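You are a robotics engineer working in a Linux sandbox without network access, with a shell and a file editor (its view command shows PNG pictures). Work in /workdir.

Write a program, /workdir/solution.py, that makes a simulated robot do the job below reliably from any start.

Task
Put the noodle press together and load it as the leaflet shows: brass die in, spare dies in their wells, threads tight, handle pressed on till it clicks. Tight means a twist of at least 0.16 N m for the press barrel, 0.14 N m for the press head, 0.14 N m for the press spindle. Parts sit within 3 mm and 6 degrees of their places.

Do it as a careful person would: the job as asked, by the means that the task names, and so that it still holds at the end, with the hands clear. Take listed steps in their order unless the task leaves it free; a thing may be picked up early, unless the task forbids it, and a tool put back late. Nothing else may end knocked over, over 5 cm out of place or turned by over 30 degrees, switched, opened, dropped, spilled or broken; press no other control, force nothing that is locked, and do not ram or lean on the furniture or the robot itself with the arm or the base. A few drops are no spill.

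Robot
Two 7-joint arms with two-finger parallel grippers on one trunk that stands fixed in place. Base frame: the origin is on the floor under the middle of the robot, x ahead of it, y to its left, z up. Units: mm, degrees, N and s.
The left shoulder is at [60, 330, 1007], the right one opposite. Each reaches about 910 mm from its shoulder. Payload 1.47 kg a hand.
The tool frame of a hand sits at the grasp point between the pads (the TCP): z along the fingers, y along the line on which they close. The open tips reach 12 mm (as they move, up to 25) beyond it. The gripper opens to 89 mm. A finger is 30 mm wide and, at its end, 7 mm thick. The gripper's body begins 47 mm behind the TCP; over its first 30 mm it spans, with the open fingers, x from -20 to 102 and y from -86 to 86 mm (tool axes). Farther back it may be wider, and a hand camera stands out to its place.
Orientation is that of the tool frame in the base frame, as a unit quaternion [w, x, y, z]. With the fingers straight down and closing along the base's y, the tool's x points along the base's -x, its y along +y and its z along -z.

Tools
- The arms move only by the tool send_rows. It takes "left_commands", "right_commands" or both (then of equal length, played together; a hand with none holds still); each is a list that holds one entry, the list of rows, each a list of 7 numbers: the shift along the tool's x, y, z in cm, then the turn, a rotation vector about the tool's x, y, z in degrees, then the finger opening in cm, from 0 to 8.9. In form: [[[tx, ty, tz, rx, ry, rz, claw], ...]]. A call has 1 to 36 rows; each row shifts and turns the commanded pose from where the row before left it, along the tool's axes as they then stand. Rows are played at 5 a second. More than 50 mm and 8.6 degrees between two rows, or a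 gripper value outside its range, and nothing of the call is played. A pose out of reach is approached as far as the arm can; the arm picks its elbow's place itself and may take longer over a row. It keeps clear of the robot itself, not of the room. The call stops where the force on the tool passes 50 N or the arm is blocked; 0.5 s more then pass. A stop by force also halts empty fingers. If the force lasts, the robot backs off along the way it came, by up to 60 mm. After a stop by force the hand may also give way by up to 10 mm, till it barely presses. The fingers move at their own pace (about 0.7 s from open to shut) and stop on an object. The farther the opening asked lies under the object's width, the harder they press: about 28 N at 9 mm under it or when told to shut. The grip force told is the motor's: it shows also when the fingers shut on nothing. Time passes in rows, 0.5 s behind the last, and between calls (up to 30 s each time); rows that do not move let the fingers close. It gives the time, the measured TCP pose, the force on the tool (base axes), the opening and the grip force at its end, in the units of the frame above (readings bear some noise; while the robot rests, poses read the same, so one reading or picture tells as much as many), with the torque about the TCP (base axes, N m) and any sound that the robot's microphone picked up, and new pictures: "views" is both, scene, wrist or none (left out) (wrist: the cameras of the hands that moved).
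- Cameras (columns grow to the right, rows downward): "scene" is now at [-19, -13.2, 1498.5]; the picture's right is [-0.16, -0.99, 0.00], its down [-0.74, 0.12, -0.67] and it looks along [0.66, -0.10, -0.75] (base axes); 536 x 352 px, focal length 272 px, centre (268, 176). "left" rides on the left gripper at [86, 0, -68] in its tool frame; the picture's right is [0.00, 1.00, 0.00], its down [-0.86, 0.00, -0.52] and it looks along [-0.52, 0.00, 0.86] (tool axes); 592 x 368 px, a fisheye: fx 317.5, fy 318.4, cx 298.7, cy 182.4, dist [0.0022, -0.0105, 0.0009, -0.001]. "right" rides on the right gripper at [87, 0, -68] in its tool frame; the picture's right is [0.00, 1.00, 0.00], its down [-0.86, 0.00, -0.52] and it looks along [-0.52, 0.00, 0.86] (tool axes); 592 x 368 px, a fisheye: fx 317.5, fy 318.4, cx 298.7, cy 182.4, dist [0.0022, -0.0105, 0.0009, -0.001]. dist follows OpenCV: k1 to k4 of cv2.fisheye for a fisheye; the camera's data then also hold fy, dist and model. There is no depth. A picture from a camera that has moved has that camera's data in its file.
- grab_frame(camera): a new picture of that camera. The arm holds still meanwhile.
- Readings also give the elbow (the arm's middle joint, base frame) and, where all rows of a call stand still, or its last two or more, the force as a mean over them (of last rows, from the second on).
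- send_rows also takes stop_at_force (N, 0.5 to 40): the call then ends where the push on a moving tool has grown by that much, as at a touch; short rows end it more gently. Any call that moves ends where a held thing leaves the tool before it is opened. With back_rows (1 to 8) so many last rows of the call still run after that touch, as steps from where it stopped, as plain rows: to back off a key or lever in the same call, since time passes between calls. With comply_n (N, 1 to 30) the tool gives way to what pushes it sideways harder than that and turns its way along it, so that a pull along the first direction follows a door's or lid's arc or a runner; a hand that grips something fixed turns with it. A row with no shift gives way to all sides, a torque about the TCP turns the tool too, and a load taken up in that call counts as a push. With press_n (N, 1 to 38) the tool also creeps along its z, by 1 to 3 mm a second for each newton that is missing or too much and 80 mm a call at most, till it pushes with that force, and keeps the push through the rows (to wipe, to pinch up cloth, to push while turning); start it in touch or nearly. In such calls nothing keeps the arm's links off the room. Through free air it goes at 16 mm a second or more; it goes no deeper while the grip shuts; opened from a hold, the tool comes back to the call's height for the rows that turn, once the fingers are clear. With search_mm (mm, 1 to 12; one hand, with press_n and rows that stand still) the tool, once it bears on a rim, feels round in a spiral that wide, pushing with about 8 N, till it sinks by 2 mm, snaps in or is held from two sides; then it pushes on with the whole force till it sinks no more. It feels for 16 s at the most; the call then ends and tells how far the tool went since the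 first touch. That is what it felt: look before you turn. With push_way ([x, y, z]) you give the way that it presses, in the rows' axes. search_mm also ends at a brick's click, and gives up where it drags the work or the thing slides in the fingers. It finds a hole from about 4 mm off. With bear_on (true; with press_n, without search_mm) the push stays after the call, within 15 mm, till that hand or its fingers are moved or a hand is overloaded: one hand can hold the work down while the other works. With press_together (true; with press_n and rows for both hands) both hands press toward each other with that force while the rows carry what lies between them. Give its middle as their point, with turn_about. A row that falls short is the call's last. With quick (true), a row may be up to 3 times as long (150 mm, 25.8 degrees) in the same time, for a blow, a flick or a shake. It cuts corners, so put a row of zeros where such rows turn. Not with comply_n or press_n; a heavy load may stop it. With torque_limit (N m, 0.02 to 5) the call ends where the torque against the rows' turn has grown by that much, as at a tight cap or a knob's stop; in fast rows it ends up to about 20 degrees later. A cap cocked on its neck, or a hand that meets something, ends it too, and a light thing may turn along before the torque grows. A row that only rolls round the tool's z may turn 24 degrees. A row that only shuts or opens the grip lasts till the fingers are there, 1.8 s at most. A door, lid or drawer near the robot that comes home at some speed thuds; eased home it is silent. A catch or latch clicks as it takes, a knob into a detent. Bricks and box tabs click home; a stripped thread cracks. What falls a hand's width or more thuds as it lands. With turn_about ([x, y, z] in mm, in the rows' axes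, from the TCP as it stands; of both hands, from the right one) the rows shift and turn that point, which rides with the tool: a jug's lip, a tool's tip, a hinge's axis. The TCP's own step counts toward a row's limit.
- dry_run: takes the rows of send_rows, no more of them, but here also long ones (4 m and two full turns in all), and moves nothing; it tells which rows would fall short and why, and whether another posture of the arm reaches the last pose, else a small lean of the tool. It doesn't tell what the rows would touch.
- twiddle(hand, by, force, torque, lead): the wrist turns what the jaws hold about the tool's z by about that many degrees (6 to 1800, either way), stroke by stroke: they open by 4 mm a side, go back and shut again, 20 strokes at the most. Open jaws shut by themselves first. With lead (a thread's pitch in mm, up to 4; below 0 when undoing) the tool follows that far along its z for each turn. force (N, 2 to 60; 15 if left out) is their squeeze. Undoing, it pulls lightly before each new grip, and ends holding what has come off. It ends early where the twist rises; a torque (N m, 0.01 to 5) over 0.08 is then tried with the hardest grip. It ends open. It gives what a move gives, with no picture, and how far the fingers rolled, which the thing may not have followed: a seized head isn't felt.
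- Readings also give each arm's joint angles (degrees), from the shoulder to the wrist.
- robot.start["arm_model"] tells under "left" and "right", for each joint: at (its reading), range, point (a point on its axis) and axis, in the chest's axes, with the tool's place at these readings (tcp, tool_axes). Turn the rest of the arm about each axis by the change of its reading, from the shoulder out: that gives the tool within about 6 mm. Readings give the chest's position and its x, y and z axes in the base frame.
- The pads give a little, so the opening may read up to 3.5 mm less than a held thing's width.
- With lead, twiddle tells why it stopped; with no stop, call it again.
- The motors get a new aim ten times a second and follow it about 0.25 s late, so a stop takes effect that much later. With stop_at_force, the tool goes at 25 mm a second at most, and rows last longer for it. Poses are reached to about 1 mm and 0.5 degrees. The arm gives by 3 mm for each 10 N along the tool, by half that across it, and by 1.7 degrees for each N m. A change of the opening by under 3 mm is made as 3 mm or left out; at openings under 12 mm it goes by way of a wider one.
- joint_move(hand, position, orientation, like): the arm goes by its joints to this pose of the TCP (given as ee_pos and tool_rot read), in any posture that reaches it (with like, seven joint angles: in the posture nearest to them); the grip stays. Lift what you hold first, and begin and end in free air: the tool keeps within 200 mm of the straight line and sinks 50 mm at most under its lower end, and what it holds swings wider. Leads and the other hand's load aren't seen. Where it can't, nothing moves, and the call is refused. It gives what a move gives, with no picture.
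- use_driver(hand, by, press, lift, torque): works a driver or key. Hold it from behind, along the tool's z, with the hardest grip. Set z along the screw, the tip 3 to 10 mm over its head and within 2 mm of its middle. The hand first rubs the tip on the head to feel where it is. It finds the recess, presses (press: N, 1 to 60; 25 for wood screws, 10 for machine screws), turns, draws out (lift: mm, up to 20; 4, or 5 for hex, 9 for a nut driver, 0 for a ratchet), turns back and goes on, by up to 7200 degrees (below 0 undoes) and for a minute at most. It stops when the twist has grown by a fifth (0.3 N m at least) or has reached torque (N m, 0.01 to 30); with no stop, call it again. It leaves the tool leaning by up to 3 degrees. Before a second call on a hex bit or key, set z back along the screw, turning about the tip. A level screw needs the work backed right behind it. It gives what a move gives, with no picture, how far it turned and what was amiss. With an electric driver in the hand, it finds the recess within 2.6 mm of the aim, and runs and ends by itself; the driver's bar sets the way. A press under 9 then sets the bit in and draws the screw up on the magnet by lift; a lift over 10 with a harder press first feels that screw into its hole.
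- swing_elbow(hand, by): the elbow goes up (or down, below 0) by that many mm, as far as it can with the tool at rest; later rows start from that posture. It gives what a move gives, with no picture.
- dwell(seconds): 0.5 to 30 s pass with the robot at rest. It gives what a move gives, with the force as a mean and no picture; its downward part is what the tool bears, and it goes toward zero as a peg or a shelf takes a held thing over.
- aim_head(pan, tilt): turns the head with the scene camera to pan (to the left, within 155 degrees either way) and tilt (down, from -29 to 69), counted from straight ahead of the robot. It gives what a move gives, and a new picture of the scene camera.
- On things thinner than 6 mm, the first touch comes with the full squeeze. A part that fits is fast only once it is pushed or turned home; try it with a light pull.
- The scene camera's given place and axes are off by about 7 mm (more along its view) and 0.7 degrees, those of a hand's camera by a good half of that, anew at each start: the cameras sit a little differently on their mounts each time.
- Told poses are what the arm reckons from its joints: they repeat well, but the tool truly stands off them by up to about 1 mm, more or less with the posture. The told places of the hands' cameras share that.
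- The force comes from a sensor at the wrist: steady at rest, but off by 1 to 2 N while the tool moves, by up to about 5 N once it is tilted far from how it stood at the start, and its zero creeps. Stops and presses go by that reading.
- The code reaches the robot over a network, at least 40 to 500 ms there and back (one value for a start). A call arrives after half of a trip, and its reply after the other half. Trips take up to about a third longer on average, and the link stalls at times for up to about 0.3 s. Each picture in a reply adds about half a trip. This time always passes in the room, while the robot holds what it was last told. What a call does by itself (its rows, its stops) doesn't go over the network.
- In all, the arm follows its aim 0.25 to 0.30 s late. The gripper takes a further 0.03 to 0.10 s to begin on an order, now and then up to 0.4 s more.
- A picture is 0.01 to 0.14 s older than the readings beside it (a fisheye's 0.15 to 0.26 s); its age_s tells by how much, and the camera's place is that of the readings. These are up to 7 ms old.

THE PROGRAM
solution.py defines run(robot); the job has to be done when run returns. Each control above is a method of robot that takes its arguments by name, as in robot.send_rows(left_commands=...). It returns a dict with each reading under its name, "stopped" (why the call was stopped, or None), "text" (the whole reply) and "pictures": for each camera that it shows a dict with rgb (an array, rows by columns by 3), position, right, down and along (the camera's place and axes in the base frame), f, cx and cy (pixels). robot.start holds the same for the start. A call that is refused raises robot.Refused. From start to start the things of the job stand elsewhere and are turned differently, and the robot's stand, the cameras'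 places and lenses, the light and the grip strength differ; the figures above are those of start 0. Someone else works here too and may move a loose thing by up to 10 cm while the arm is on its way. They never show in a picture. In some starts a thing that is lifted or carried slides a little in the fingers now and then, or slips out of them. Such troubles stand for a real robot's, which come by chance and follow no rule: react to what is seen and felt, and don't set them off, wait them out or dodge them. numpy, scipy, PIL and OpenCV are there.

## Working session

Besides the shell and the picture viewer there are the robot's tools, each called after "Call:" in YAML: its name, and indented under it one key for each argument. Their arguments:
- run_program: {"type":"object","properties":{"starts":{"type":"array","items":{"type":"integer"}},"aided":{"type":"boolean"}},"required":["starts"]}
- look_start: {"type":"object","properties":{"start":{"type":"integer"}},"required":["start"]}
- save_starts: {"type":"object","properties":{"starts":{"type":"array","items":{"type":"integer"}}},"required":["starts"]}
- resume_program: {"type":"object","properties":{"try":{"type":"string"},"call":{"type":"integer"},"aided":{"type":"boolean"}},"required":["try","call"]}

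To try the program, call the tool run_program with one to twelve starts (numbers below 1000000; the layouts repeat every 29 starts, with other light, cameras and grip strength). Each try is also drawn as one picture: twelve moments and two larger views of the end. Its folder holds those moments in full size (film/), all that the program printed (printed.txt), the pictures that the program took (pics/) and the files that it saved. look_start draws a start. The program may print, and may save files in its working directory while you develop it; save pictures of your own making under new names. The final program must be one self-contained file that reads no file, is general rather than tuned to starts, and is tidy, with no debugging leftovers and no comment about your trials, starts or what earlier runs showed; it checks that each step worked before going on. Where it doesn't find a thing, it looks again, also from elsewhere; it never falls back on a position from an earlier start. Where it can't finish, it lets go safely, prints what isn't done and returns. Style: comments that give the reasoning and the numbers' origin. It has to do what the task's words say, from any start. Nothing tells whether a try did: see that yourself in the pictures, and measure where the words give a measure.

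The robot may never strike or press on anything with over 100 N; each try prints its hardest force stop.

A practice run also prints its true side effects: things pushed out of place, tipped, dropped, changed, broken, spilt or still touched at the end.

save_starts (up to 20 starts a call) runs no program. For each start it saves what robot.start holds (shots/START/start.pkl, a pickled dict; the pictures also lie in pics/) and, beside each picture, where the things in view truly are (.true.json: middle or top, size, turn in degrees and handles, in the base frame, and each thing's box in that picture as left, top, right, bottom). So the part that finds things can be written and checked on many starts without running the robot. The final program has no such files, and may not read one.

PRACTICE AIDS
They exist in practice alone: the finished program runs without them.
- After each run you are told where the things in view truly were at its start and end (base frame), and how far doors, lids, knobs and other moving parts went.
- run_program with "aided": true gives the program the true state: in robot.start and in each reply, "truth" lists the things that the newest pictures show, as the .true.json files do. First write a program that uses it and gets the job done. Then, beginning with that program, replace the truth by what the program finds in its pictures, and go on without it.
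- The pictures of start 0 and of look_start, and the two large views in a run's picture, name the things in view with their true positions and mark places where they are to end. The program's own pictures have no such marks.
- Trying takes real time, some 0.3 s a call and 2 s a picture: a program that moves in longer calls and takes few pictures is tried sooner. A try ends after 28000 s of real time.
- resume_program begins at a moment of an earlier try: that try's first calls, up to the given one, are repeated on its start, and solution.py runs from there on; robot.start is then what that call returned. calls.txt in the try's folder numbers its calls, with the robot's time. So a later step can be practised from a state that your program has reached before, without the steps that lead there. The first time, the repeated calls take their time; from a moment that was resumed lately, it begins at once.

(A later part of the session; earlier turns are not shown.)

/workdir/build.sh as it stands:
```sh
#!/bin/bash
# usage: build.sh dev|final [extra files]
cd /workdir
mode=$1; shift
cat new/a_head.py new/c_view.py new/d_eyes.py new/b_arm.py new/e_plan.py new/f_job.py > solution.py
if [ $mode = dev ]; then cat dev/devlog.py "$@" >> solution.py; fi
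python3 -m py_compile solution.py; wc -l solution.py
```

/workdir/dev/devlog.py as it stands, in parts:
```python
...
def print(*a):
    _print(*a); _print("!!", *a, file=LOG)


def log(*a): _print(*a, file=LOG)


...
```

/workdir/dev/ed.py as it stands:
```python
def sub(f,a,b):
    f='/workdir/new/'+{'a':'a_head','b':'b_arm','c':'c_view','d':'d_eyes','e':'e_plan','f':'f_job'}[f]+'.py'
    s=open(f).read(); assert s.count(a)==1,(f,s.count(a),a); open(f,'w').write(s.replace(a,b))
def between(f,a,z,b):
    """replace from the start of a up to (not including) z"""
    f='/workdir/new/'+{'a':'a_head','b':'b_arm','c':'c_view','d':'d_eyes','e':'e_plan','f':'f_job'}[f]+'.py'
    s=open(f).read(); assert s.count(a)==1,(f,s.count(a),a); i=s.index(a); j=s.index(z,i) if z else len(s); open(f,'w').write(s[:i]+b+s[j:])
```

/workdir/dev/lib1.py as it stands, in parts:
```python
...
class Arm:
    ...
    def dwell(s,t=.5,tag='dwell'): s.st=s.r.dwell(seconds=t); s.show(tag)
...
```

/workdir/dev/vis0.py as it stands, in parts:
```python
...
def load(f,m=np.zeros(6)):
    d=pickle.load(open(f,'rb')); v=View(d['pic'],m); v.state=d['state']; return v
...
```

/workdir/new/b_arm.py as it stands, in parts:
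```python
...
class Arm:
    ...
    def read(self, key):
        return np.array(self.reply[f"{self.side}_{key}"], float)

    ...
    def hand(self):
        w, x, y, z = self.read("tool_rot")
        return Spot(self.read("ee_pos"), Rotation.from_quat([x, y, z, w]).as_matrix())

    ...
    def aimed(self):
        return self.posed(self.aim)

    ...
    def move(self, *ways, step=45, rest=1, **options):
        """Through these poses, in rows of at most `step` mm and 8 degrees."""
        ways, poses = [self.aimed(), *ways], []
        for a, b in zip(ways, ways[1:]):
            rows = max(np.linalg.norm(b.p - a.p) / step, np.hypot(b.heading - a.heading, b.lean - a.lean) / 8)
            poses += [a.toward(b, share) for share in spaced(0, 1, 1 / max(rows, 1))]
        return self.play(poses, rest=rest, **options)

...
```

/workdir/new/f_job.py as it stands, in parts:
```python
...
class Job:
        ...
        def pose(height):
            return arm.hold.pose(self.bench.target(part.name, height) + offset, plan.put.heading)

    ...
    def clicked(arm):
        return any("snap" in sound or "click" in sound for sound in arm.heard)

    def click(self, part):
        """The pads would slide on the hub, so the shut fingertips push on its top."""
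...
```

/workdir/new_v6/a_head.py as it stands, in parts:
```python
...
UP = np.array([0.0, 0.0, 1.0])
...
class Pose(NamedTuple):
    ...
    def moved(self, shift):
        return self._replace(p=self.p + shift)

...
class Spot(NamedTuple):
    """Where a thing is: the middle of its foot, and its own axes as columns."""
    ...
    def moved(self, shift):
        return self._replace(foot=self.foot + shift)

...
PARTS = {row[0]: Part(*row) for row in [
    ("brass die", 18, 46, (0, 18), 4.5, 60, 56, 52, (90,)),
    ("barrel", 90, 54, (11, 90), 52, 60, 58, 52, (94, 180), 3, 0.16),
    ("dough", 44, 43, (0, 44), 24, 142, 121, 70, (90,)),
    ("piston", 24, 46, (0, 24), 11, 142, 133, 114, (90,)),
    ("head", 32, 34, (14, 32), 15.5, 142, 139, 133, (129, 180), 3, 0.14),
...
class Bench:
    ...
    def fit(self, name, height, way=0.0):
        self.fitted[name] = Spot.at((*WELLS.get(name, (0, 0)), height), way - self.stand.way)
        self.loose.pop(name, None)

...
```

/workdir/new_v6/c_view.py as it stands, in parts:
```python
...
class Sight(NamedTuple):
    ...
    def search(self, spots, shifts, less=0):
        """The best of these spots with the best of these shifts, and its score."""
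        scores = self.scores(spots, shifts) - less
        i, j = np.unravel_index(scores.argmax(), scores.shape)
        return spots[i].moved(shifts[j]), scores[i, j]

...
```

```bash
cd /workdir; for s in 55 56 57; do echo == $s; grep -E '^(##|!!|\* v.* (study|seated|slide)|   TRUTH|\* tighten)' runs/073_start$s/log.txt | cut -c1-150; done
```

```text
== 55
## INJECT slide brass die by 4.3
* v024_l_fetch_brass_die slide lk0.31 by[-1.6  0.0  4.6] err[-0.3  0.2 -0.5]
* v025_l_regard_brass_die seated True lk0.82 true [745.0, -43.0, 796.0] 0 stand [745.0, -44.0, 765.0]
## INJECT slide barrel by 20.3
* v029_l_fetch_barrel slide lk0.34 by[-9.0 -0.0 16.7] err[0.7 0.0 0.9]
* tighten zero -0.03 barrel 0.282 [12s]
   TRUTH MOVED barrel [745.0, -44.0, 838.0] [745.0, -44.0, 832.0] 0
## INJECT slide dough by 10.2
* v033_r_fetch_dough slide lk0.18 by[-2.4  0.0 10.1] err[-0.5 -0.0 -0.2]
* v034_r_regard_dough seated True lk0.54 true [746.0, -45.0, 827.0] 0 stand [745.0, -44.0, 765.0]
## INJECT slide piston by 3.5
* v038_r_fetch_piston slide lk0.46 by[-0.8 -0.0  3.4] err[-0.0 -0.6 -1.1]
* v039_r_regard_piston seated True lk0.82 true [745.0, -44.0, 861.0] 0 stand [745.0, -44.0, 765.0]
## INJECT slide head by 7.2
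* v043_l_fetch_head slide lk0.30 by[-5.0  0.0  8.3] err[-0.7 -0.5 -1.8]
* tighten zero -0.02 head 0.224 [5s]
   TRUTH MOVED head [745.0, -44.0, 890.0] [745.0, -44.0, 885.0] 0
## INJECT slide spindle by 8.5
* v048_r_fetch_spindle slide lk0.08 by[-2.9  0.0  7.3] err[-0.4 -0.1 -0.0]
* tighten zero -0.02 spindle 0.252 [50s]
   TRUTH MOVED spindle [745.0, -44.0, 930.0] [745.0, -44.0, 911.0] 0
## INJECT slide handle by 8.9
* v053_r_fetch_handle slide lk0.38 by[-5.3  0.0  8.6] err[ 0.4 -1.4 -1.5] tilt 0/0 way 78/78.0
* tighten zero -0.01 spindle 0.252 [32s]
!! Trouble: the handle has not clicked.
   TRUTH MOVED handle [745.0, -43.0, 967.0] [745.0, -44.0, 948.0] 0
!! Trouble: the handle has not clicked.
## INJECT slide black die by 3.1
* v074_l_fetch_black_die slide lk0.10 by[ 0.9 -0.0  2.5] err[ 0.4 -0.3 -0.2]
* v075_l_regard_black_die seated True lk0.74 true [727.0, 24.0, 757.0] 0 stand [745.0, -44.0, 765.0]
## INJECT slide silver die by 8.6
* v080_r_fetch_silver_die slide lk0.06 by[3.0 0.0 8.3] err[ 0.2 -0.3 -0.6]
* v081_r_regard_silver_die seated True lk0.82 true [741.0, -114.0, 757.0] 0 stand [745.0, -44.0, 765.0]
!! The press is assembled and loaded.
== 56
## INJECT slide brass die by 7.3
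* v024_l_fetch_brass_die slide lk0.25 by[-1.2  0.0  6.2] err[0.6 0.2 0.9]
* v025_l_regard_brass_die seated True lk0.82 true [691.0, -51.0, 796.0] 0 stand [692.0, -51.0, 765.0]
## INJECT slide barrel by 20.2
* v029_l_fetch_barrel slide lk0.28 by[-4.7  0.0 16.5] err[0.0 0.4 3.5]
* tighten zero 0.01 barrel 0.151
* tighten zero -0.00 barrel 0.291 [20s]
   TRUTH MOVED barrel [692.0, -51.0, 837.0] [692.0, -51.0, 832.0] 0
## INJECT slide dough by 12.6
* v033_r_fetch_dough slide lk0.13 by[-2.6 -0.0 14.7] err[-1.2 -0.4 -1.3]
* v034_r_regard_dough seated True lk0.64 true [690.0, -52.0, 827.0] 0 stand [692.0, -51.0, 765.0]
## INJECT slide piston by 3.7
* v038_r_fetch_piston slide lk0.44 by[-0.6  0.0  3.4] err[-0.5 -0.7  0.3]
* v039_r_regard_piston seated True lk0.84 true [692.0, -50.0, 861.0] 0 stand [692.0, -51.0, 765.0]
## INJECT slide head by 5.8
* v043_l_fetch_head slide lk0.37 by[-2.5  0.0  4.7] err[0.7 0.9 0.9]
* tighten zero 0.01 head 0.228 [28s]
   TRUTH MOVED head [692.0, -51.0, 890.0] [692.0, -51.0, 885.0] 0
## INJECT slide spindle by 8.1
* v048_r_fetch_spindle slide lk0.25 by[-1.0  0.0  5.7] err[0.7 0.6 2.7]
* tighten zero 0.01 spindle 0.230 [42s]
   TRUTH MOVED spindle [692.0, -51.0, 930.0] [692.0, -51.0, 911.0] 0
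## INJECT slide handle by 7.4
* v053_r_fetch_handle slide lk0.29 by[-2.6  0.0  4.8] err[0.4 0.4 1.9] tilt 0/0 way -261/-79.0
* tighten zero -0.01 spindle 0.231 [19s]
   TRUTH MOVED handle [691.0, -52.0, 968.0] [692.0, -51.0, 947.0] 0
## INJECT slide black die by 3.8
* v058_l_fetch_black_die slide lk0.07 by[1.3 0.0 3.8] err[-0.0  0.8  1.0]
* v059_l_regard_black_die seated True lk0.76 true [658.0, 11.0, 757.0] 0 stand [692.0, -51.0, 765.0]
## INJECT slide silver die by 3.8
* v064_r_fetch_silver_die slide lk0.15 by[1.4 0.0 4.0] err[ 0.4  1.5 -0.2]
* v065_r_regard_silver_die seated True lk0.81 true [704.0, -122.0, 757.0] 0 stand [692.0, -51.0, 765.0]
!! The press is assembled and loaded.
== 57
## INJECT slide brass die by 3.1
!! Trouble: the brass die is not in the left hand.
   TRUTH MOVED brass die [566.0, 112.0, 744.0] [572.0, 95.0, 744.0] 0
* v034_r_regard_brass_die study n3 lk0.86 [571.7  95.1 734.5] err[-0.3  0.1 -0.5] [4s]
* v038_l_fetch_brass_die slide lk0.64 by[0.0 0.0 0.0] err[-0.5 -0.3 -0.8]
* v039_l_regard_brass_die seated True lk0.82 true [702.0, -49.0, 796.0] 0 stand [702.0, -49.0, 765.0]
## INJECT slide barrel by 19.6
* v043_l_fetch_barrel slide lk0.28 by[-4.9  0.0 17.7] err[-0.1 -0.2  0.4]
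* tighten zero 0.05 barrel 0.260 [12s]
   TRUTH MOVED barrel [702.0, -49.0, 838.0] [702.0, -49.0, 832.0] 0
## INJECT slide dough by 7.4
* v047_r_fetch_dough slide lk0.16 by[-1.3  0.0  7.8] err[-0.1  0.4 -0.7]
* v048_r_regard_dough seated True lk0.63 true [700.0, -47.0, 827.0] 0 stand [702.0, -49.0, 765.0]
## INJECT slide piston by 4.6
* v052_r_fetch_piston slide lk0.40 by[-0.9  0.0  5.3] err[-0.7 -0.2 -1.0]
* v053_r_regard_piston seated True lk0.84 true [702.0, -49.0, 861.0] 0 stand [702.0, -49.0, 765.0]
## INJECT slide head by 8.1
* v057_l_fetch_head slide lk0.30 by[-4.3  0.0  8.0] err[-0.9 -0.7 -2.0]
* tighten zero 0.00 head 0.230 [20s]
   TRUTH MOVED head [702.0, -49.0, 890.0] [702.0, -49.0, 885.0] 0
## INJECT slide spindle by 14.6
* v062_r_fetch_spindle slide lk0.24 by[-3.4  0.0 12.0] err[0.5 3.6 1.2] tilt 0/5 way 84/-6.0
!! Trouble: the spindle's thread does not catch.
   TRUTH MOVED spindle [700.0, -52.0, 940.0] [793.0, -471.0, 745.0] 84
* v073_r_regard_spindle study n3 lk0.44 [ 755.9 -460.5  740.4] err[-0.6  0.5 -0.6] tilt 84/84 way -15/89.0 [5s]
* v079_r_regard_spindle study n3 lk0.43 [ 623.1 -420.1  740.4] err[-1.4 -0.0 -0.6] tilt 84/84 way -132/-10.0 [5s]
* v083_r_fetch_spindle slide lk0.64 by[0.0 0.0 0.0] err[ 0.2 -0.5  0.2]
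* tighten zero -0.02 spindle 0.251 [60s]
   TRUTH MOVED spindle [702.0, -49.0, 930.0] [702.0, -49.0, 911.0] 0
## INJECT slide handle by 5.4
* v088_r_fetch_handle slide lk0.30 by[-2.2  0.0  3.7] err[-0.8  1.1  1.1] tilt 0/1 way -262/-80.0
* tighten zero -0.02 spindle 0.286 [21s]
   TRUTH MOVED handle [701.0, -51.0, 969.0] [702.0, -49.0, 947.0] 0
## INJECT slide black die by 5.4
* v093_l_fetch_black_die slide lk0.07 by[1.7 0.0 5.0] err[-0.1 -1.3 -0.6]
* v094_l_regard_black_die seated True lk0.74 true [690.0, 22.0, 757.0] 0 stand [702.0, -49.0, 765.0]
!! Trouble: the silver die is not in the right hand.
* v109_r_regard_silver_die study n3 lk0.79 [ 708.1 -338.5  734.5] err[-0.9  0.5 -0.5] [6s]
* v114_r_fetch_silver_die slide lk0.60 by[0.0 0.0 0.0] err[-0.7  0.2 -1.2]
* v115_r_regard_silver_die seated True lk0.83 true [690.0, -119.0, 757.0] 0 stand [702.0, -49.0, 765.0]
!! The press is assembled and loaded.
```

```bash
cd /workdir; grep -A95 'INJECT slide handle' runs/073_start55/log.txt | cut -c1-150
```

```text
## INJECT slide handle by 8.9
* v053_r_fetch_handle slide lk0.38 by[-5.3  0.0  8.6] err[ 0.4 -1.4 -1.5] tilt 0/0 way 78/78.0
* v053_r_fetch_handle refit lk0.41 err[-0.1  0.5 -0.2]
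 lower<key t835 r n1 h78 l31 d[-0.7  0.1 -0.4] F[-0.2 -0.2 -0.7] Tz-0.01 g26.0/27 foot218.6  
 lower<key t836 r n1 h77 l31 d[0.5 0.1 0.2] F[-0.4 -0.1 -0.6] Tz-0.04 g26.0/28 foot219.2  
 lower<key t838 r n1 h78 l31 d[-0.5  0.3  0.3] F[-0.3 -0.2 -0.4] Tz-0.03 g26.0/28 foot219.3  
 lower<key t840 r n14 h78 l31 d[0.0 0.0 0.0] F[-0.2 -0.1  0.3] Tz-0.03 g26.0/28 foot210.4  the force on the tool changed by as much as was a 
 key<fit_handle t841 r n1 h78 l32 d[-0.0  0.0  2.2] F[-0.2 -0.1  3.1] Tz-0.05 g26.0/28 foot209.5  
 turn<key t843 r n2 h74 l32 d[-0.0 -0.1  2.2] F[1.7 0.4 3.5] Tz-0.02 g26.0/28 foot209.5  
 turn<key t844 r n1 h70 l32 d[-0.0 -0.1  2.3] F[ 0.7 -0.5  3.4] Tz0.01 g26.0/28 foot209.6  
 turn<key t845 r n1 h66 l31 d[-0.0  0.2  2.3] F[0.7 0.1 3.5] Tz-0.01 g26.0/28 foot209.6  
 turn<key t847 r n1 h62 l32 d[-0.0  0.1  2.4] F[1.3 0.1 3.3] Tz-0.03 g26.0/27 foot209.7  
 turn<key t848 r n1 h58 l32 d[-0.3  0.1  2.5] F[2.2 0.1 3.1] Tz-0.01 g26.0/28 foot209.8  
 turn<key t849 r n1 h54 l32 d[0.0 0.1 2.6] F[0.8 0.3 3.5] Tz-0.05 g26.0/28 foot209.9  
 turn<key t850 r n1 h50 l32 d[-0.2  0.0  2.6] F[ 0.4 -0.2  3.9] Tz-0.02 g26.0/28 foot209.9  
 turn<key t852 r n1 h46 l32 d[0.0 0.2 2.7] F[ 1.1 -0.0  3.7] Tz-0.03 g26.0/28 foot210.0  
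 turn<key t853 r n1 h42 l32 d[-0.3 -0.1  2.7] F[2.1 0.3 3.6] Tz-0.02 g26.0/27 foot210.0  
 turn<key t854 r n1 h38 l32 d[-0.4 -0.3  2.7] F[1.0 0.2 4.1] Tz-0.03 g26.0/28 foot210.0  
 turn<key t856 r n1 h35 l32 d[ 0.0 -0.3  2.7] F[ 0.4 -0.3  4.4] Tz-0.01 g26.0/28 foot210.0  
 turn<key t857 r n1 h31 l32 d[-0.3 -0.2  2.7] F[-0.5 -0.8  4.8] Tz-0.03 g26.0/28 foot210.0  
 turn<key t858 r n1 h27 l32 d[-0.2 -0.3  2.6] F[-0.4 -0.9  4.0] Tz0.00 g26.0/28 foot209.9  
 turn<key t860 r n1 h23 l32 d[-0.2 -0.6  2.8] F[-0.1 -0.3  4.0] Tz-0.02 g26.0/28 foot210.1  
 turn<key t861 r n1 h19 l32 d[-0.2 -0.3  2.7] F[ 0.1 -0.2  4.1] Tz-0.02 g26.0/28 foot210.0  
 turn<key t862 r n1 h15 l32 d[-0.2 -0.4  2.6] F[ 0.0 -0.2  3.8] Tz-0.03 g26.0/27 foot209.9  
 turn<key t864 r n1 h11 l32 d[-0.2 -0.4  2.4] F[-0.3 -0.2  3.8] Tz-0.01 g26.0/28 foot209.7  
 turn<key t865 r n1 h7 l32 d[-0.3 -0.5  2.2] F[-0.2 -0.2  3.8] Tz-0.01 g26.0/28 foot209.5  
 turn<key t866 r n1 h3 l31 d[-0.4 -0.2 -0.7] F[ 0.2 -0.2  2.3] Tz-0.03 g26.0/28 foot206.6  
 key<fit_handle t868 r n6 h3 l31 d[-0.4  0.1  2.2] F[-0.4 -0.5  3.1] Tz-0.01 g26.0/28 foot201.2  
 turn<tighten t870 r n1 h1 l31 d[-0.4  0.2  1.8] F[-0.0 -0.1  2.7] Tz-0.03 g26.0/28 foot200.8  
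 turn<tighten t871 r n1 h-1 l31 d[-0.5  0.2  1.8] F[ 0.7 -0.2  3.5] Tz-0.02 g26.0/28 foot200.8  
 turn<tighten t873 r n1 h-3 l31 d[-0.5  0.3  1.8] F[ 0.1 -0.4  3.5] Tz0.00 g26.0/28 foot200.8  
 turn<tighten t874 r n1 h-5 l31 d[-0.8  0.2  1.8] F[ 0.2 -0.3  3.5] Tz0.01 g26.0/28 foot200.8  
 turn<tighten t876 r n1 h-7 l31 d[-0.2  0.4  1.7] F[-0.2 -0.6  3.7] Tz0.00 g26.0/28 foot200.7  
 turn<tighten t877 r n1 h-9 l31 d[-0.4  0.2  1.7] F[-0.1 -0.7  3.4] Tz0.02 g26.0/27 foot200.7  
 turn<tighten t879 r n1 h-11 l32 d[-0.5  0.1  1.7] F[ 0.3 -0.2  3.4] Tz0.01 g26.0/28 foot200.7  
 turn<tighten t880 r n1 h-13 l32 d[-0.7  0.2  1.7] F[-0.5 -1.0  3.9] Tz0.19 g26.0/28 foot200.7  
 turn<tighten t882 r n1 h-15 l31 d[-0.6  0.3  1.8] F[-1.9 -0.9  3.6] Tz0.22 g26.0/28 foot200.8  
* tighten zero -0.01 spindle 0.252 [32s]
 let_go<fit_handle t884 r n0 h-15 l31 d[-0.7  0.2  1.8] F[-0.2 -0.2  0.8] Tz0.02 g37.6/0 foot200.8  
 let_go<fit_handle t886 r n2 h-15 l31 d[ 0.6  0.5 -0.8] F[-0.1 -0.3  0.5] Tz0.01 g37.6/0  
 click<fit_handle t889 r n0 h23 l18 d[ 0.0 -0.1  0.3] F[-0.3 -0.1  0.6] Tz-0.02 g0.0/22  
 click<fit_handle t892 r n14 h23 l18 d[0.0 0.0 0.0] F[-0.3 -0.5  0.9] Tz-0.01 g0.0/22  the force on the tool changed by as much as was a 
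 click<fit_handle t894 r n1 h23 l18 d[0.2 0.2 2.3] F[0.1 0.0 3.4] Tz-0.01 g0.0/22  
 click<fit_handle t895 r n1 h23 l18 d[0.2 0.2 5.3] F[-0.7 -0.4  6.1] Tz-0.01 g0.0/22  
 click<fit_handle t897 r n1 h23 l18 d[0.4 0.2 8.2] F[-1.4 -0.7  8.9] Tz0.00 g0.0/22  
 click<fit_handle t898 r n1 h23 l19 d[ 0.6  0.3 11.2] F[-0.5 -0.6 11.6] Tz0.00 g0.0/22  
 click<fit_handle t900 r n1 h23 l19 d[ 0.7  0.4 14.2] F[-0.4  0.2 14.4] Tz-0.01 g0.0/22  
 click<fit_handle t901 r n1 h23 l19 d[ 0.7  0.5 17.2] F[-1.7 -1.1 17.1] Tz0.03 g0.0/22  
 click<fit_handle t903 r n1 h23 l19 d[ 1.2  0.8 20.2] F[-2.1 -0.6 19.7] Tz0.00 g0.0/22  
 click<fit_handle t904 r n1 h23 l20 d[ 1.6  0.8 23.1] F[-1.2 -0.6 22.2] Tz0.04 g0.0/22  
 click<fit_handle t906 r n1 h23 l20 d[ 1.9  1.0 26.0] F[-1.7 -1.0 25.1] Tz0.02 g0.0/22  
 click<fit_handle t907 r n1 h23 l20 d[ 2.2  1.3 29.1] F[-0.8 -0.9 27.9] Tz0.02 g0.0/22  
 click<fit_handle t909 r n1 h23 l20 d[ 2.4  1.5 32.0] F[-1.2 -0.4 30.2] Tz-0.01 g0.0/22  
 click<fit_handle t910 r n1 h23 l20 d[ 2.8  1.6 35.0] F[-2.0 -0.8 32.9] Tz0.00 g0.0/22  
 click<fit_handle t912 r n1 h23 l21 d[0.0 0.0 0.0] F[-0.9 -0.8 35.3] Tz-0.01 g0.0/23  the arm was blocked; the commanded pose is now th 
 click<fit_handle t914 r n1 h23 l21 d[0.2 0.2 3.0] F[-1.4 -0.7  5.3] Tz-0.01 g0.0/22  
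 click<fit_handle t916 r n1 h23 l21 d[0.6 0.4 5.9] F[-2.4 -1.1  8.0] Tz-0.01 g0.0/21  
 click<fit_handle t917 r n1 h23 l21 d[1.4 0.7 9.0] F[ 0.1  0.2 10.8] Tz-0.01 g0.0/22  
 click<fit_handle t918 r n1 h23 l21 d[ 1.2  0.7 11.8] F[-0.3  0.1 13.6] Tz-0.02 g0.0/22  
 click<fit_handle t920 r n1 h23 l22 d[ 1.4  0.7 14.8] F[-2.0 -1.5 16.6] Tz0.00 g0.0/22  
 click<fit_handle t922 r n4 h23 l18 d[ 0.5 -0.6 -1.7] F[-0.3 -0.3  0.2] Tz-0.02 g0.0/23  
!! Trouble: the handle has not clicked.
 free_hand t923 r n0 h22 l18 d[0.0 0.0 0.1] F[-0.2 -0.3  0.3] Tz-0.01 g12.0/0  
 free_hand t925 r n5 h22 l18 d[-0.4  0.4 -0.0] F[-0.2  0.0  0.4] Tz-0.02 g12.0/0  
   TRUTH MOVED handle [745.0, -43.0, 967.0] [745.0, -44.0, 948.0] 0
 park<travel t937 r n3 h-0 l20 d[-0.4 -0.1  0.5] F[-0.2  0.2  0.2] Tz-0.02 g60.0/0  
* v061_l_survey_ survey stand [746.0 -44.0 734.8] err[ 1.0  0.0 -0.2] leaflet [889.0  54.0 734.8]
     black die [543.3 124.5 734.8] t0 err[ 0.3 -0.5 -0.2]
     silver die [ 550.5 -249.3  734.8] t0 err[ 0.5 -0.3 -0.2]
     holder [ 765.4 -365.4  734.8] t0  [3s]
 click<fit_handle t952 l n0 h-29 l26 d[ 0.0  0.1 -0.1] F[0.7 0.1 0.8] Tz-0.04 g0.0/22  
 click<fit_handle t956 l n15 h-29 l26 d[0.0 0.0 0.0] F[ 0.7 -0.2  2.2] Tz-0.02 g0.0/23  the force on the tool changed by as much as was a 
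 click<fit_handle t958 l n1 h-28 l26 d[-0.3 -0.1  2.6] F[ 0.5 -0.1  4.3] Tz-0.03 g0.0/22  
 click<fit_handle t959 l n1 h-28 l26 d[-0.1 -0.1  5.5] F[-2.1  1.1  7.5] Tz-0.02 g0.0/22  
 click<fit_handle t960 l n1 h-28 l27 d[ 0.2 -0.3  8.6] F[-0.6 -0.1 10.2] Tz-0.03 g0.0/22  
 click<fit_handle t962 l n1 h-28 l27 d[ 0.3 -0.3 11.5] F[-1.0  0.0 12.9] Tz-0.02 g0.0/22  
 click<fit_handle t964 l n1 h-28 l27 d[ 0.6 -0.3 14.2] F[-1.6  0.5 15.8] Tz-0.01 g0.0/22  
 click<fit_handle t965 l n1 h-28 l27 d[ 0.8 -0.3 17.2] F[ 0.4  0.2 18.1] Tz-0.03 g0.0/22  
 click<fit_handle t966 l n1 h-28 l28 d[ 0.6 -0.3 20.1] F[-0.2  0.5 20.8] Tz-0.03 g0.0/22  
 click<fit_handle t968 l n1 h-28 l28 d[ 0.7 -0.5 23.0] F[-1.3  0.8 23.6] Tz-0.02 g0.0/21  
 click<fit_handle t970 l n1 h-28 l28 d[ 1.1 -0.7 25.9] F[-2.3  1.2 26.3] Tz-0.01 g0.0/22  
 click<fit_handle t971 l n1 h-28 l28 d[ 1.3 -0.8 29.3] F[-0.3 -0.3 28.7] Tz-0.02 g0.0/22  
 click<fit_handle t972 l n1 h-28 l28 d[ 1.4 -0.9 32.3] F[-1.5  0.9 31.6] Tz-0.02 g0.0/22  
 click<fit_handle t974 l n1 h-28 l29 d[ 1.8 -1.0 35.3] F[-1.9  0.3 34.5] Tz0.02 g0.0/22  
 click<fit_handle t976 l n1 h-28 l29 d[0.0 0.0 0.0] F[-1.0  0.3 37.0] Tz-0.02 g0.0/22  the arm was blocked; the commanded pose is now th 
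 click<fit_handle t978 l n1 h-28 l29 d[0.3 0.2 3.0] F[-0.1 -0.0  6.0] Tz-0.01 g0.0/22  
 click<fit_handle t979 l n1 h-28 l29 d[0.3 0.3 5.9] F[-0.6  0.1  8.7] Tz-0.01 g0.0/22  
 click<fit_handle t981 l n1 h-28 l29 d[0.6 0.2 8.9] F[-1.3  0.4 11.4] Tz-0.01 g0.0/23  
 click<fit_handle t982 l n1 h-28 l29 d[ 0.9  0.1 11.7] F[-2.2  0.8 14.2] Tz0.00 g0.0/22  
 click<fit_handle t984 l n1 h-28 l30 d[ 1.4 -0.2 14.8] F[-1.2  0.5 16.3] Tz0.00 g0.0/22  
 click<fit_handle t985 l n3 h-28 l26 d[ 0.6  0.6 -1.5] F[ 0.4 -0.1  0.7] Tz-0.02 g0.0/22  
!! Trouble: the handle has not clicked.
 free_hand t987 l n0 h-28 l26 d[ 0.0 -0.4  0.2] F[ 0.5 -0.1  0.6] Tz-0.02 g12.0/0  
 free_hand t989 l n5 h-28 l26 d[-0.1  0.3 -0.7] F[ 0.6 -0.2  0.7] Tz-0.02 g12.0/0  
 park<travel t1000 l n5 h-0 l20 d[-0.8 -0.2 -0.9] F[0.5 0.2 0.4] Tz-0.01 g60.4/0  
* v069_r_survey_ survey stand [745.8 -44.1 734.8] err[ 0.8 -0.1 -0.2] leaflet [889.0  51.0 734.8]
```

```bash
cd /workdir; grep -A125 'INJECT slide handle' runs/073_start55/log.txt | tail -28 | cut -c1-190; python3 - <<'E'
import glob,re
rows=[]
for f in sorted(glob.glob('/workdir/runs/*/log.txt')):
    L=[l for l in open(f) if l.startswith(' click')]
    for i,l in enumerate(L):
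        if 'snap' in l or 'click' in l[8:]:
            g=lambda l:(float(re.search(r'F\[(.*?)\]',l).group(1).split()[2]), float(re.search(r'd\[(.*?)\]',l).group(1).split()[2]))
            rows.append((g(l)[0],g(L[i-1])[0],g(l)[1],f.split('/')[3],re.search(r' [lr] n\d+ h\S+ l\d+',l).group(0)))
for r in sorted(rows): print(r)
E
grep -h 'blocked' runs/*/log.txt | cut -c1-150 | head -20
```

```text
     holder [ 765.3 -365.6  734.8] t0  [3s]
 click<fit_handle t1016 r n0 h22 l20 d[ 0.0 -0.2  0.3] F[0.1 0.2 0.1] Tz-0.03 g0.0/20  
 click<fit_handle t1019 r n14 h22 l20 d[0.0 0.0 0.0] F[0.0 0.1 1.8] Tz-0.02 g0.0/22  the force on the tool changed by as much as was a 
 click<fit_handle t1020 r n1 h22 l20 d[-0.0 -0.0  2.5] F[-0.8  0.1  4.1] Tz-0.04 g0.0/22  
 click<fit_handle t1022 r n1 h22 l20 d[ 0.2 -0.0  5.5] F[-1.7 -0.3  6.8] Tz-0.03 g0.0/22  
 click<fit_handle t1024 r n1 h22 l21 d[0.4 0.1 8.5] F[-0.1 -0.2  9.3] Tz-0.02 g0.0/22  
 click<fit_handle t1025 r n1 h22 l21 d[ 0.7  0.3 11.3] F[-0.6 -0.5 11.9] Tz-0.03 g0.0/22  
 click<fit_handle t1026 r n1 h22 l21 d[ 0.9  0.5 14.2] F[-1.9 -1.2 14.7] Tz-0.01 g0.0/23  
 click<fit_handle t1028 r n1 h23 l21 d[ 1.4  0.7 17.2] F[-2.5 -0.7 17.3] Tz-0.02 g0.0/22  
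 click<fit_handle t1029 r n1 h23 l21 d[ 1.8  0.8 20.2] F[-0.4 -0.4 20.2] Tz-0.03 g0.0/22  
 click<fit_handle t1031 r n1 h23 l22 d[ 2.0  1.0 23.2] F[-1.4 -0.9 22.9] Tz-0.01 g0.0/22  
 click<fit_handle t1032 r n1 h23 l22 d[ 2.5  1.2 26.2] F[-2.8 -1.6 25.6] Tz0.00 g0.0/22  
 click<fit_handle t1034 r n1 h23 l22 d[ 3.0  1.6 29.2] F[-1.1 -0.4 27.7] Tz-0.02 g0.0/22  
 click<fit_handle t1035 r n1 h22 l22 d[ 3.4  1.7 32.2] F[-1.6 -0.5 30.5] Tz-0.02 g0.0/22  
 click<fit_handle t1037 r n1 h22 l22 d[0.0 0.0 0.0] F[-0.9 -0.8 32.1] Tz-0.03 g0.0/22  the arm was blocked; the commanded pose is now th snap
 click<fit_handle t1039 r n2 h22 l20 d[ 0.0 -0.3 -1.1] F[-0.2  0.1  0.1] Tz-0.03 g0.0/20  
* plan black die left lean-19 tilt0 take110 foot[11.4  0.0 29.1] put[727.3  23.0 779.0] h106 l-19 sw0 real1441
 park<travel t1043 r n16 h0 l20 d[ 1.5 -0.8  1.3] F[-0.1 -0.2 -0.1] Tz-0.01 g0.0/20  
* v070_l_regard_black_die refit lk0.62 err[ 0.4  0.3 -0.2]
* v071_l_pick_black_die locate lk0.77 err[-0.4 -0.5 -0.2]
* v072_l_pick_black_die locate lk0.64 err[-0.1 -0.6 -0.2]
 pick<fetch t1058 l n1 h110 l-19 d[ 0.3 -0.1 -0.3] F[0.3 0.1 0.5] Tz-0.03 g60.4/0  
 pick<fetch t1060 l n5 h110 l-19 d[-0.1 -0.0  0.5] F[0.3 0.0 0.8] Tz-0.03 g60.4/0  
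 pick<fetch t1061 l n0 h110 l-19 d[-0.1 -0.1  0.2] F[0.2 0.0 0.9] Tz-0.03 g45.2/28  
* v073_l_pick_black_die locate lk0.49 err[-0.5 -0.3 -0.2]
 pick<fetch t1063 l n2 h110 l-19 d[-0.1 -0.4 -0.5] F[0.3 0.2 0.2] Tz-0.04 g45.2/27 foot10.5  
 _travel_slide<fetch t1064 l n3 h110 l-19 d[0.4 0.5 0.1] F[0.5 0.1 1.2] Tz-0.03 g45.2/28 foot0.1  
 _travel_slide<fetch t1066 l n0 h110 l-19 d[0.3 0.5 0.1] F[0.3 0.0 0.8] Tz-0.02 g54.0/0 foot0.1  
(16.6, 14.5, 13.9, '055_start43', ' r n1 h28 l9')
(16.8, 14.3, 16.5, '031_start6', ' r n1 h23 l19')
(18.2, 16.6, 17.0, '049_start202', ' r n1 h24 l11')
(18.4, 16.0, 17.2, '035_start27', ' r n1 h24 l9')
(18.4, 16.6, 17.0, '073_start57', ' r n1 h24 l11')
(18.9, 16.9, 17.1, '030_start4', ' r n1 h24 l9')
(19.4, 16.9, 17.2, '036_start31', ' r n1 h24 l9')
(20.3, 18.2, 19.5, '031_start9', ' r n1 h23 l15')
(20.6, 18.4, 19.9, '054_start39', ' r n1 h23 l13')
(20.6, 18.7, 20.0, '032_start23', ' r n1 h23 l15')
(20.8, 18.4, 20.2, '055_start45', ' r n1 h25 l11')
(21.0, 19.4, 20.1, '031_start2', ' r n1 h24 l9')
(21.1, 19.7, 19.4, '073_start56', ' r n1 h24 l11')
(21.3, 19.1, 19.7, '032_start16', ' r n1 h25 l11')
(21.5, 19.2, 23.1, '035_start28', ' r n1 h27 l22')
(21.5, 19.7, 23.1, '049_start200', ' r n1 h23 l19')
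(21.6, 19.1, 20.1, '036_start32', ' r n1 h24 l11')
(22.7, 21.1, 26.0, '032_start11', ' r n1 h21 l23')
(22.9, 21.6, 23.0, '036_start34', ' r n1 h23 l15')
(23.2, 21.2, 25.8, '032_start15', ' r n1 h24 l21')
(23.9, 22.4, 26.3, '035_start8', ' r n1 h22 l16')
(24.6, 22.0, 25.9, '056_start49', ' r n1 h24 l13')
(25.2, 23.0, 23.2, '032_start14', ' r n1 h24 l9')
(25.3, 22.4, 23.2, '032_start17', ' r n1 h25 l9')
(25.4, 24.0, 28.7, '061_start50', ' r n1 h22 l24')
(25.5, 23.6, 25.9, '031_start7', ' r n1 h22 l17')
(25.8, 23.6, 26.0, '032_start10', ' r n1 h23 l13')
(26.1, 23.6, 26.1, '049_start203', ' r n1 h22 l16')
(26.8, 24.7, 25.9, '030_start21', ' r n1 h22 l24')
(26.9, 24.7, 26.3, '031_start1', ' r n1 h25 l11')
(27.0, 24.8, 26.1, '032_start19', ' r n1 h24 l9')
(27.3, 24.5, 22.6, '054_start41', ' r n1 h24 l11')
(27.7, 25.7, 26.0, '036_start33', ' r n1 h24 l9')
(28.8, 26.9, 29.3, '035_start20', ' r n1 h23 l13')
(28.9, 27.1, 29.2, '032_start22', ' r n1 h23 l10')
(28.9, 27.1, 32.0, '035_start26', ' r n1 h20 l22')
(29.4, 28.0, 29.5, '032_start20', ' r n1 h23 l14')
(30.6, 28.6, 31.7, '030_start25', ' r n1 h23 l14')
(31.0, 28.9, 31.9, '029_start0', ' r n1 h22 l16')
(31.3, 29.1, 32.0, '031_start5', ' r n1 h23 l16')
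(31.4, 29.3, 28.4, '066_start48', ' r n1 h24 l9')
(31.5, 29.2, 29.1, '056_start51', ' r n1 h23 l9')
(31.5, 29.5, 32.0, '035_start13', ' r n1 h22 l16')
(31.5, 29.8, 31.9, '031_start3', ' r n1 h24 l12')
(31.8, 30.2, 32.0, '032_start12', ' r n1 h24 l12')
(32.1, 30.5, 0.0, '073_start55', ' r n1 h22 l22')
(33.2, 31.4, 32.3, '061_start51', ' r n1 h23 l10')
(33.5, 31.6, 0.0, '056_start50', ' r n1 h22 l24')
(35.1, 33.7, 0.0, '054_start36', ' r n1 h23 l18')
 click<fit_handle t1391 r n1 h23 l18 d[0.0 0.0 0.0] F[-2.6 -1.1 35.1] Tz0.02 g0.0/22  the arm was blocked; the commanded pose is now th snap
 click<fit_handle t1280 r n1 h22 l24 d[0.0 0.0 0.0] F[-0.9 -0.4 33.5] Tz-0.01 g0.0/22  the arm was blocked; the commanded pose is now th snap
 click<fit_handle t912 r n1 h23 l21 d[0.0 0.0 0.0] F[-0.9 -0.8 35.3] Tz-0.01 g0.0/23  the arm was blocked; the commanded pose is now th 
 click<fit_handle t976 l n1 h-28 l29 d[0.0 0.0 0.0] F[-1.0  0.3 37.0] Tz-0.02 g0.0/22  the arm was blocked; the commanded pose is now th 
 click<fit_handle t1037 r n1 h22 l22 d[0.0 0.0 0.0] F[-0.9 -0.8 32.1] Tz-0.03 g0.0/22  the arm was blocked; the commanded pose is now th snap
```

```bash
cd /workdir; awk '$2>884 && $2<897' runs/073_start55/calls.txt; grep -n -i "press_n" -r src src_old* dev/ex*.py | head; cat > solution.py <<'E'
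import numpy as np
from scipy.spatial.transform import Rotation
np.set_printoptions(suppress=True, precision=2)
def run(robot):
    def show(tag, r):
        print(tag, r["t"], r["right_ee_pos"], r["right_contact_force"], r.get("right_mean force"), r["right_torque"], r["stopped"], r.get("heard"))
        extra = [l for l in r["text"].split("\n") if ":" not in l[:25]]
        print("    ", extra)
    r = robot.start; show("start", r)
    w, x, y, z = r["right_tool_rot"]; R = Rotation.from_quat([x, y, z, w]).as_matrix()
    down = (R.T @ [0, 0, -1.0]).tolist()
    for n, rows in ((20, 10), (30, 10), (38, 10), (38, 10)):
        r = robot.send_rows(right_commands=[[[0] * 7] * rows], press_n=n, push_way=down); show(f"press {n}", r)
    r = robot.dwell(seconds=0.5); show("dwell", r)
    up = (R.T @ [0, 0, 1.0]).tolist()
    r = robot.send_rows(right_commands=[[[*up, 0, 0, 0, 0]] * 2]); show("up", r)
E
```

```text
472 884.1 s send_rows
473 885.6 s send_rows
474 888.0 s send_rows
475 889.3 s send_rows
476 892.4 s send_rows
477 893.9 s send_rows
478 895.4 s send_rows
479 896.9 s send_rows
dev/ex9.py:6:        r=a.go(rest=9,press_n=n,tag=f'press{n}'); print([l for l in r['text'].split('\n') if not l.startswith(('left','right_j','right_e','chest','head'))])
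```

Call:
resume_program:
  try: "073_start55"
  call: 476

```text
start 55: the program ran to its end; ended at 906 s after 6 calls; force stops 0; side effects: noodle handle is still touched; picture: runs/074_start55/film.png
truly, at the start (base frame, mm): noodle press stand middle [745.0, -44.0, 765.0], turned -84.0 degrees; brass die middle [541.0, 38.0, 744.0], turned -126.0 degrees; dough roll middle [625.0, -112.0, 757.0], turned -101.0 degrees; press piston middle [592.0, -412.0, 747.0], turned -97.0 degrees; silver die middle [550.0, -249.0, 744.0], turned -52.0 degrees; black die middle [543.0, 125.0, 744.0], turned -106.0 degrees; press barrel middle [702.0, 243.0, 780.0], turned -98.0 degrees; press head middle [679.0, 119.0, 751.0], turned -79.0 degrees; press spindle middle [765.0, -365.0, 773.0], turned -90.0 degrees; press handle middle [767.0, -253.0, 745.0], turned -69.0 degrees
truly, at the end (base frame, mm): noodle press stand middle [745.0, -44.0, 765.0], turned -84.0 degrees; brass die middle [745.0, -44.0, 796.0], turned -128.0 degrees; dough roll middle [746.0, -45.0, 827.0], turned -96.0 degrees; press piston middle [745.0, -44.0, 860.0], turned -64.0 degrees; silver die middle [550.0, -249.0, 744.0], turned -52.0 degrees; black die middle [543.0, 125.0, 744.0], turned -106.0 degrees; press barrel middle [745.0, -44.0, 832.0], turned -71.0 degrees; press head middle [745.0, -44.0, 885.0], turned -42.0 degrees; press spindle middle [745.0, -44.0, 910.0], turned -95.0 degrees; press handle middle [745.0, -44.0, 947.0], turned -11.0 degrees; leaflet middle [985.0, 29.0, 868.0], turned -103.0 degrees
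start 892.4 [750.1, -41.2, 986.0] [-0.3, -0.5, 0.9] None [0.02, -0.02, -0.01] stopped in row 12 (right hand): the force on the tool changed by as much as was asked; the commanded pose now lies on the row's line, as far along as the tool got None
     ["right joints allow a turn about the tool's z of: [180.0, -190.0]", "stopped in row 12 (right hand): the force on the tool changed by as much as was asked; the commanded pose now lies on the row's line, as far along as the tool got"]
press 20 895.1 [750.2, -41.1, 985.0] [-5.7, -2.6, 20.1] [-4.55, -2.08, 15.95] [-0.1, 0.23, 0.06] None None
     ["right joints allow a turn about the tool's z of: [180.0, -190.0]"]
press 30 897.8 [750.1, -41.1, 984.9] [-9.8, -4.4, 30.2] [-8.76, -4.09, 27.98] [-0.19, 0.36, 0.06] None None
     ["right joints allow a turn about the tool's z of: [180.0, -190.0]"]
press 38 901.0 [750.5, -41.1, 985.4] [-1.2, 0.0, 2.9] [-12.12, -5.66, 36.27] [0.04, 0.05, -0.01] stopped in row 10 (right hand): the arm was blocked; the commanded pose is now the measured one None
     ["right joints allow a turn about the tool's z of: [180.0, -190.0]", 'stopped in row 10 (right hand): the arm was blocked; the commanded pose is now the measured one']
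press 38 903.7 [750.6, -41.0, 985.0] [-15.2, -6.8, 36.7] [-11.56, -5.09, 27.07] [-0.24, 0.54, 0.05] None None
     ["right joints allow a turn about the tool's z of: [180.0, -190.0]"]
dwell 904.8 [750.6, -41.0, 984.9] [-15.3, -6.8, 36.7] [-15.03, -6.84, 36.74] [-0.24, 0.52, 0.05] None None
     []
up 905.9 [750.8, -41.0, 985.0] [-7.6, -2.9, 18.6] None [-0.1, 0.3, 0.01] None None
     ["right joints allow a turn about the tool's z of: [180.0, -190.0]"]
```

```bash
cd /workdir; cat dev/ex9.py
```

```text
def run(robot):
    L=Arm(robot,'left'); a=Rr=Arm(robot,'right')
    st=np.array([670.3,-46.6,735])
    a.gap=0
    for n in (10,18,24,30,34,38):
        r=a.go(rest=9,press_n=n,tag=f'press{n}'); print([l for l in r['text'].split('\n') if not l.startswith(('left','right_j','right_e','chest','head'))])
        a.snap('x',who=['handle','spindle'])
    a.go(gap=40,rest=2,tag='open'); a.snap('x',who=['handle','spindle']); a.go(gap=0,rest=2,tag='shut')
    for k in range(5):
        a.by(1.5*UP,rest=2,tag=f'pull{k}'); a.snap('x',who=['handle'])
```

```bash
cd /workdir; cat > solution.py <<'E'
import numpy as np
from scipy.spatial.transform import Rotation
np.set_printoptions(suppress=True, precision=2)
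def run(robot):
    def show(tag, r):
        print(tag, r["t"], r["right_ee_pos"], r["right_contact_force"], r.get("right_mean force"), r["right_torque"], (r["stopped"] or "")[:70], r.get("heard"))
        return r
    r = robot.start; show("start", r)
    w, x, y, z = r["right_tool_rot"]; R = Rotation.from_quat([x, y, z, w]).as_matrix()
    def by(tag, shift, n=1, rest=0, **o):
        row = (R.T @ np.array(shift, float) / 10 / n).tolist() + [0, 0, 0, 0]
        return show(tag, robot.send_rows(right_commands=[[row] * n + [[0] * 7] * rest], **o))
    side = np.array([-0.07, -0.04, -1])
    for total, n, o in ((20, 4, dict(stop_at_force=18)), (20, 1, {}), (20, 4, {})):
        by("pre", 25 * side, 3, rest=3)
        r = by(f"push {total} {n} {o}", total * side, n, **o)
        show("dwell", robot.dwell(seconds=0.5))
        for _ in range(4):
            f = r["right_contact_force"][2] if _ == 0 else g
            r2 = by("  back", (0, 0, 0) if _ == 0 else -side * g, 2, rest=2)
            g = r2["right_contact_force"][2]
            if g < 3: break
E
```

```text
(no output)
```

Call:
resume_program:
  try: "073_start55"
  call: 476

```text
start 55: the program ran to its end; ended at 913 s after 13 calls; force stops 0; side effects: noodle handle is still touched; picture: runs/075_start55/film.png
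truly, at the start (base frame, mm): noodle press stand middle [745.0, -44.0, 765.0], turned -84.0 degrees; brass die middle [541.0, 38.0, 744.0], turned -126.0 degrees; dough roll middle [625.0, -112.0, 757.0], turned -101.0 degrees; press piston middle [592.0, -412.0, 747.0], turned -97.0 degrees; silver die middle [550.0, -249.0, 744.0], turned -52.0 degrees; black die middle [543.0, 125.0, 744.0], turned -106.0 degrees; press barrel middle [702.0, 243.0, 780.0], turned -98.0 degrees; press head middle [679.0, 119.0, 751.0], turned -79.0 degrees; press spindle middle [765.0, -365.0, 773.0], turned -90.0 degrees; press handle middle [767.0, -253.0, 745.0], turned -69.0 degrees
truly, at the end (base frame, mm): noodle press stand middle [745.0, -44.0, 765.0], turned -84.0 degrees; silver die middle [550.0, -249.0, 744.0], turned -52.0 degrees; black die middle [543.0, 125.0, 744.0], turned -106.0 degrees; press barrel middle [745.0, -44.0, 833.0], turned -71.0 degrees; press head middle [745.0, -44.0, 885.0], turned -42.0 degrees; press handle middle [745.0, -44.0, 947.0], turned -11.0 degrees; leaflet middle [985.0, 29.0, 868.0], turned -103.0 degrees
start 892.4 [750.1, -41.2, 986.0] [-0.3, -0.5, 0.9] None [0.02, -0.02, -0.01] stopped in row 12 (right hand): the force on the tool changed by as mu None
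pre 894.3 [749.7, -41.0, 985.1] [-1.7, -1.0, 22.8] [-1.69, -0.96, 22.58] [-0.06, 0.17, 0.01]  None
push 20 4 {'stop_at_force': 18} 896.0 [750.0, -41.0, 985.6] [-1.3, -0.7, 2.6] None [0.01, 0.02, -0.01] stopped in row 4 (right hand): the force on the tool changed by as muc None
dwell 897.2 [750.0, -41.0, 985.6] [-1.4, -0.6, 3.4] [-1.49, -0.52, 3.22] [0.0, 0.04, -0.01]  None
  back 898.7 [750.0, -41.0, 985.6] [-1.4, -0.5, 3.3] [-1.45, -0.47, 3.29] [0.0, 0.04, -0.01]  None
  back 900.1 [750.5, -41.1, 987.3] [-0.1, 0.0, 0.4] [-0.12, -0.13, 0.28] [0.0, -0.01, -0.01]  None
pre 902.1 [750.4, -40.9, 985.2] [-3.7, -1.5, 21.6] [-3.85, -1.6, 21.52] [-0.07, 0.2, 0.0]  None
push 20 1 {} 903.5 [750.9, -41.1, 985.2] [-0.1, 0.2, 1.3] None [-0.04, 0.01, -0.02] stopped in row 1 (right hand): the arm was blocked; the commanded pose snap
dwell 904.6 [750.9, -41.1, 985.1] [-1.2, -0.2, 2.8] [-1.16, -0.24, 2.96] [0.0, 0.01, -0.01]  None
  back 906.2 [750.9, -41.1, 985.1] [-1.2, -0.3, 2.9] [-1.19, -0.25, 3.0] [-0.01, 0.02, -0.01]  None
pre 908.1 [750.6, -41.2, 985.0] [-9.6, -4.4, 25.9] [-9.58, -4.32, 25.82] [-0.13, 0.33, 0.02]  None
push 20 4 {} 910.1 [752.0, -41.4, 985.4] [-1.5, -0.2, 2.9] None [0.0, 0.07, -0.01] stopped in row 4 (right hand): the arm was blocked; the commanded pose None
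dwell 911.2 [752.2, -41.3, 985.4] [-1.8, -0.4, 3.0] [-1.8, -0.3, 2.91] [0.02, 0.05, 0.0]  None
  back 912.7 [752.1, -41.3, 985.4] [-1.9, -0.2, 2.9] [-1.82, -0.32, 2.89] [-0.02, 0.02, -0.02]  None
```

```bash
cd /workdir; python3 - <<'E'
exec(open('dev/ed.py').read())
between('f', '''        # The arm gives about 1 mm for each N.''', '''        arm.move(pose.moved(15 * UP), step=10)''',
'''        # The arm gives about 1 mm for each N, and ends a push that keeps it 35 mm off its aim.  A catch
        # takes up to 35 N, and friction adds to that.  So the steps, which also take out any side force,
        # end in one stroke to 44 N; the robot stops at 50.
        for _ in range(12):
            force, give = arm.force(), arm.hand().foot - arm.aim.foot
            if self.clicked(arm):
                break
            if give[2] > 26:
                arm.move(arm.aimed().moved(give - give * 44 / max(force[2], 20)), rest=3)
                break
            arm.move(arm.aimed().moved(force * (0.3, 0.3, 0) - 3 * UP), rest=3)
''')
E
cat dev/x4.py; cat dev/case.py; ls runs/073_start55 | grep -E 'v05[0-9].*pkl'
```

```text
# ======== resume shim (practice only) ========
def run(robot):
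    import glob
    key = round(float(robot.start["t"]))
    cases = pickle.load(open("/workdir/dev/cases.pkl", "rb"))
    f, names = min(cases, key=lambda c: abs(c[0] - key))[1:]
    d = pickle.load(open(f, "rb"))
    if "arm_model" not in robot.start:
        robot.start["arm_model"] = pickle.load(open("/workdir/shots/0/start.pkl", "rb"))["arm_model"]
    j = Job(robot); b = j.bench
    TRUE.update(d["known"])
    b.table, b.stand, b.leaflet = d["table"], Spot(*d["stand"]), d["leaflet"] and Spot(*d["leaflet"])
    b.loose = {k: Spot(*s) for k, s in d["loose"].items()}; b.fitted = {k: Spot(*s) for k, s in d["fitted"].items()}
    j.eyes.fallen, j.twists, j.tables = set(d["fallen"]), d["twists"], d["tables"]
    for a, m in zip(j.arms, d["mounts"]): a.mount = m
    j.busy = j.arms[d["side"] == "right"]
    first = []
    for g in sorted(glob.glob(os.path.dirname(f) + "/v00[1-8]*.pkl")):
        e = pickle.load(open(g, "rb")); pic = dict(e["pic"]); pic["rgb"] = cv2.imread(g[:-3] + "png")[..., ::-1]
        first.append(View(pic, e["tcp"][0], e["gap"], d["mounts"][e["side"] == "right"]))
    j.eyes.before = dict.fromkeys(PARTS, (first, [Spot(*s) for s in pickle.load(open(glob.glob(os.path.dirname(f) + "/v009*.pkl")[0], "rb"))["loose"].values()]))
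    j.troubled = True
    for name in names:
        part = PARTS[name]
        step = j.screw_on if part.pitch else j.fit_handle if name == "handle" else j.set_in
        print(name, j.attempt(step, part))
    j.attempt(j.park)
# case.py RUN VIEW name... : registers a resume case, prints the call number
import sys,glob,pickle,os
run,v,names=sys.argv[1],int(sys.argv[2]),sys.argv[3:]
g=[l.split() for l in open(f'/workdir/runs/{run}/calls.txt') if 'grab_frame' in l][v-1]
p='/workdir/dev/cases.pkl'; C=pickle.load(open(p,'rb')) if os.path.exists(p) else []
t=round(float(g[1])); C=[c for c in C if abs(c[0]-t)>2]+[(t,glob.glob(f'/workdir/runs/{run}/v{v:03d}*.pkl')[0],names)]
pickle.dump(C,open(p,'wb')); print(run,'call',g[0],'t',t)
v050_r_pick_handle.pkl
v051_r_pick_handle.pkl
v052_r_pick_handle.pkl
v053_r_fetch_handle.pkl
v054_r_survey_.pkl
v055_r_survey_.pkl
v056_r_survey_.pkl
v057_r_survey_.pkl
v058_l_survey_.pkl
v059_l_survey_.pkl
```

```bash
cd /workdir; cat > dev/x7.py <<'E'

def run(robot):
    d = pickle.load(open("/workdir/runs/073_start55/v053_r_fetch_handle.pkl", "rb"))
    robot.start["arm_model"] = pickle.load(open("/workdir/shots/0/start.pkl", "rb"))["arm_model"]
    j = Job(robot); b = j.bench
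    b.table, b.stand, b.leaflet = d["table"], Spot(*d["stand"]), d["leaflet"] and Spot(*d["leaflet"])
    b.fitted = {k: Spot(*s) for k, s in d["fitted"].items()}
    b.stand = b.stand._replace(foot=np.array([744.9, -43.5, 734.8]))
    b.fit("handle", 203, -11)
    for k in range(2):
        try:
            j.busy.heard.clear(); j.click(PARTS["handle"]); print("clicked")
        except Trouble as e:
            print(e)
E
./build.sh dev dev/x7.py
```

```text
1976 solution.py
```

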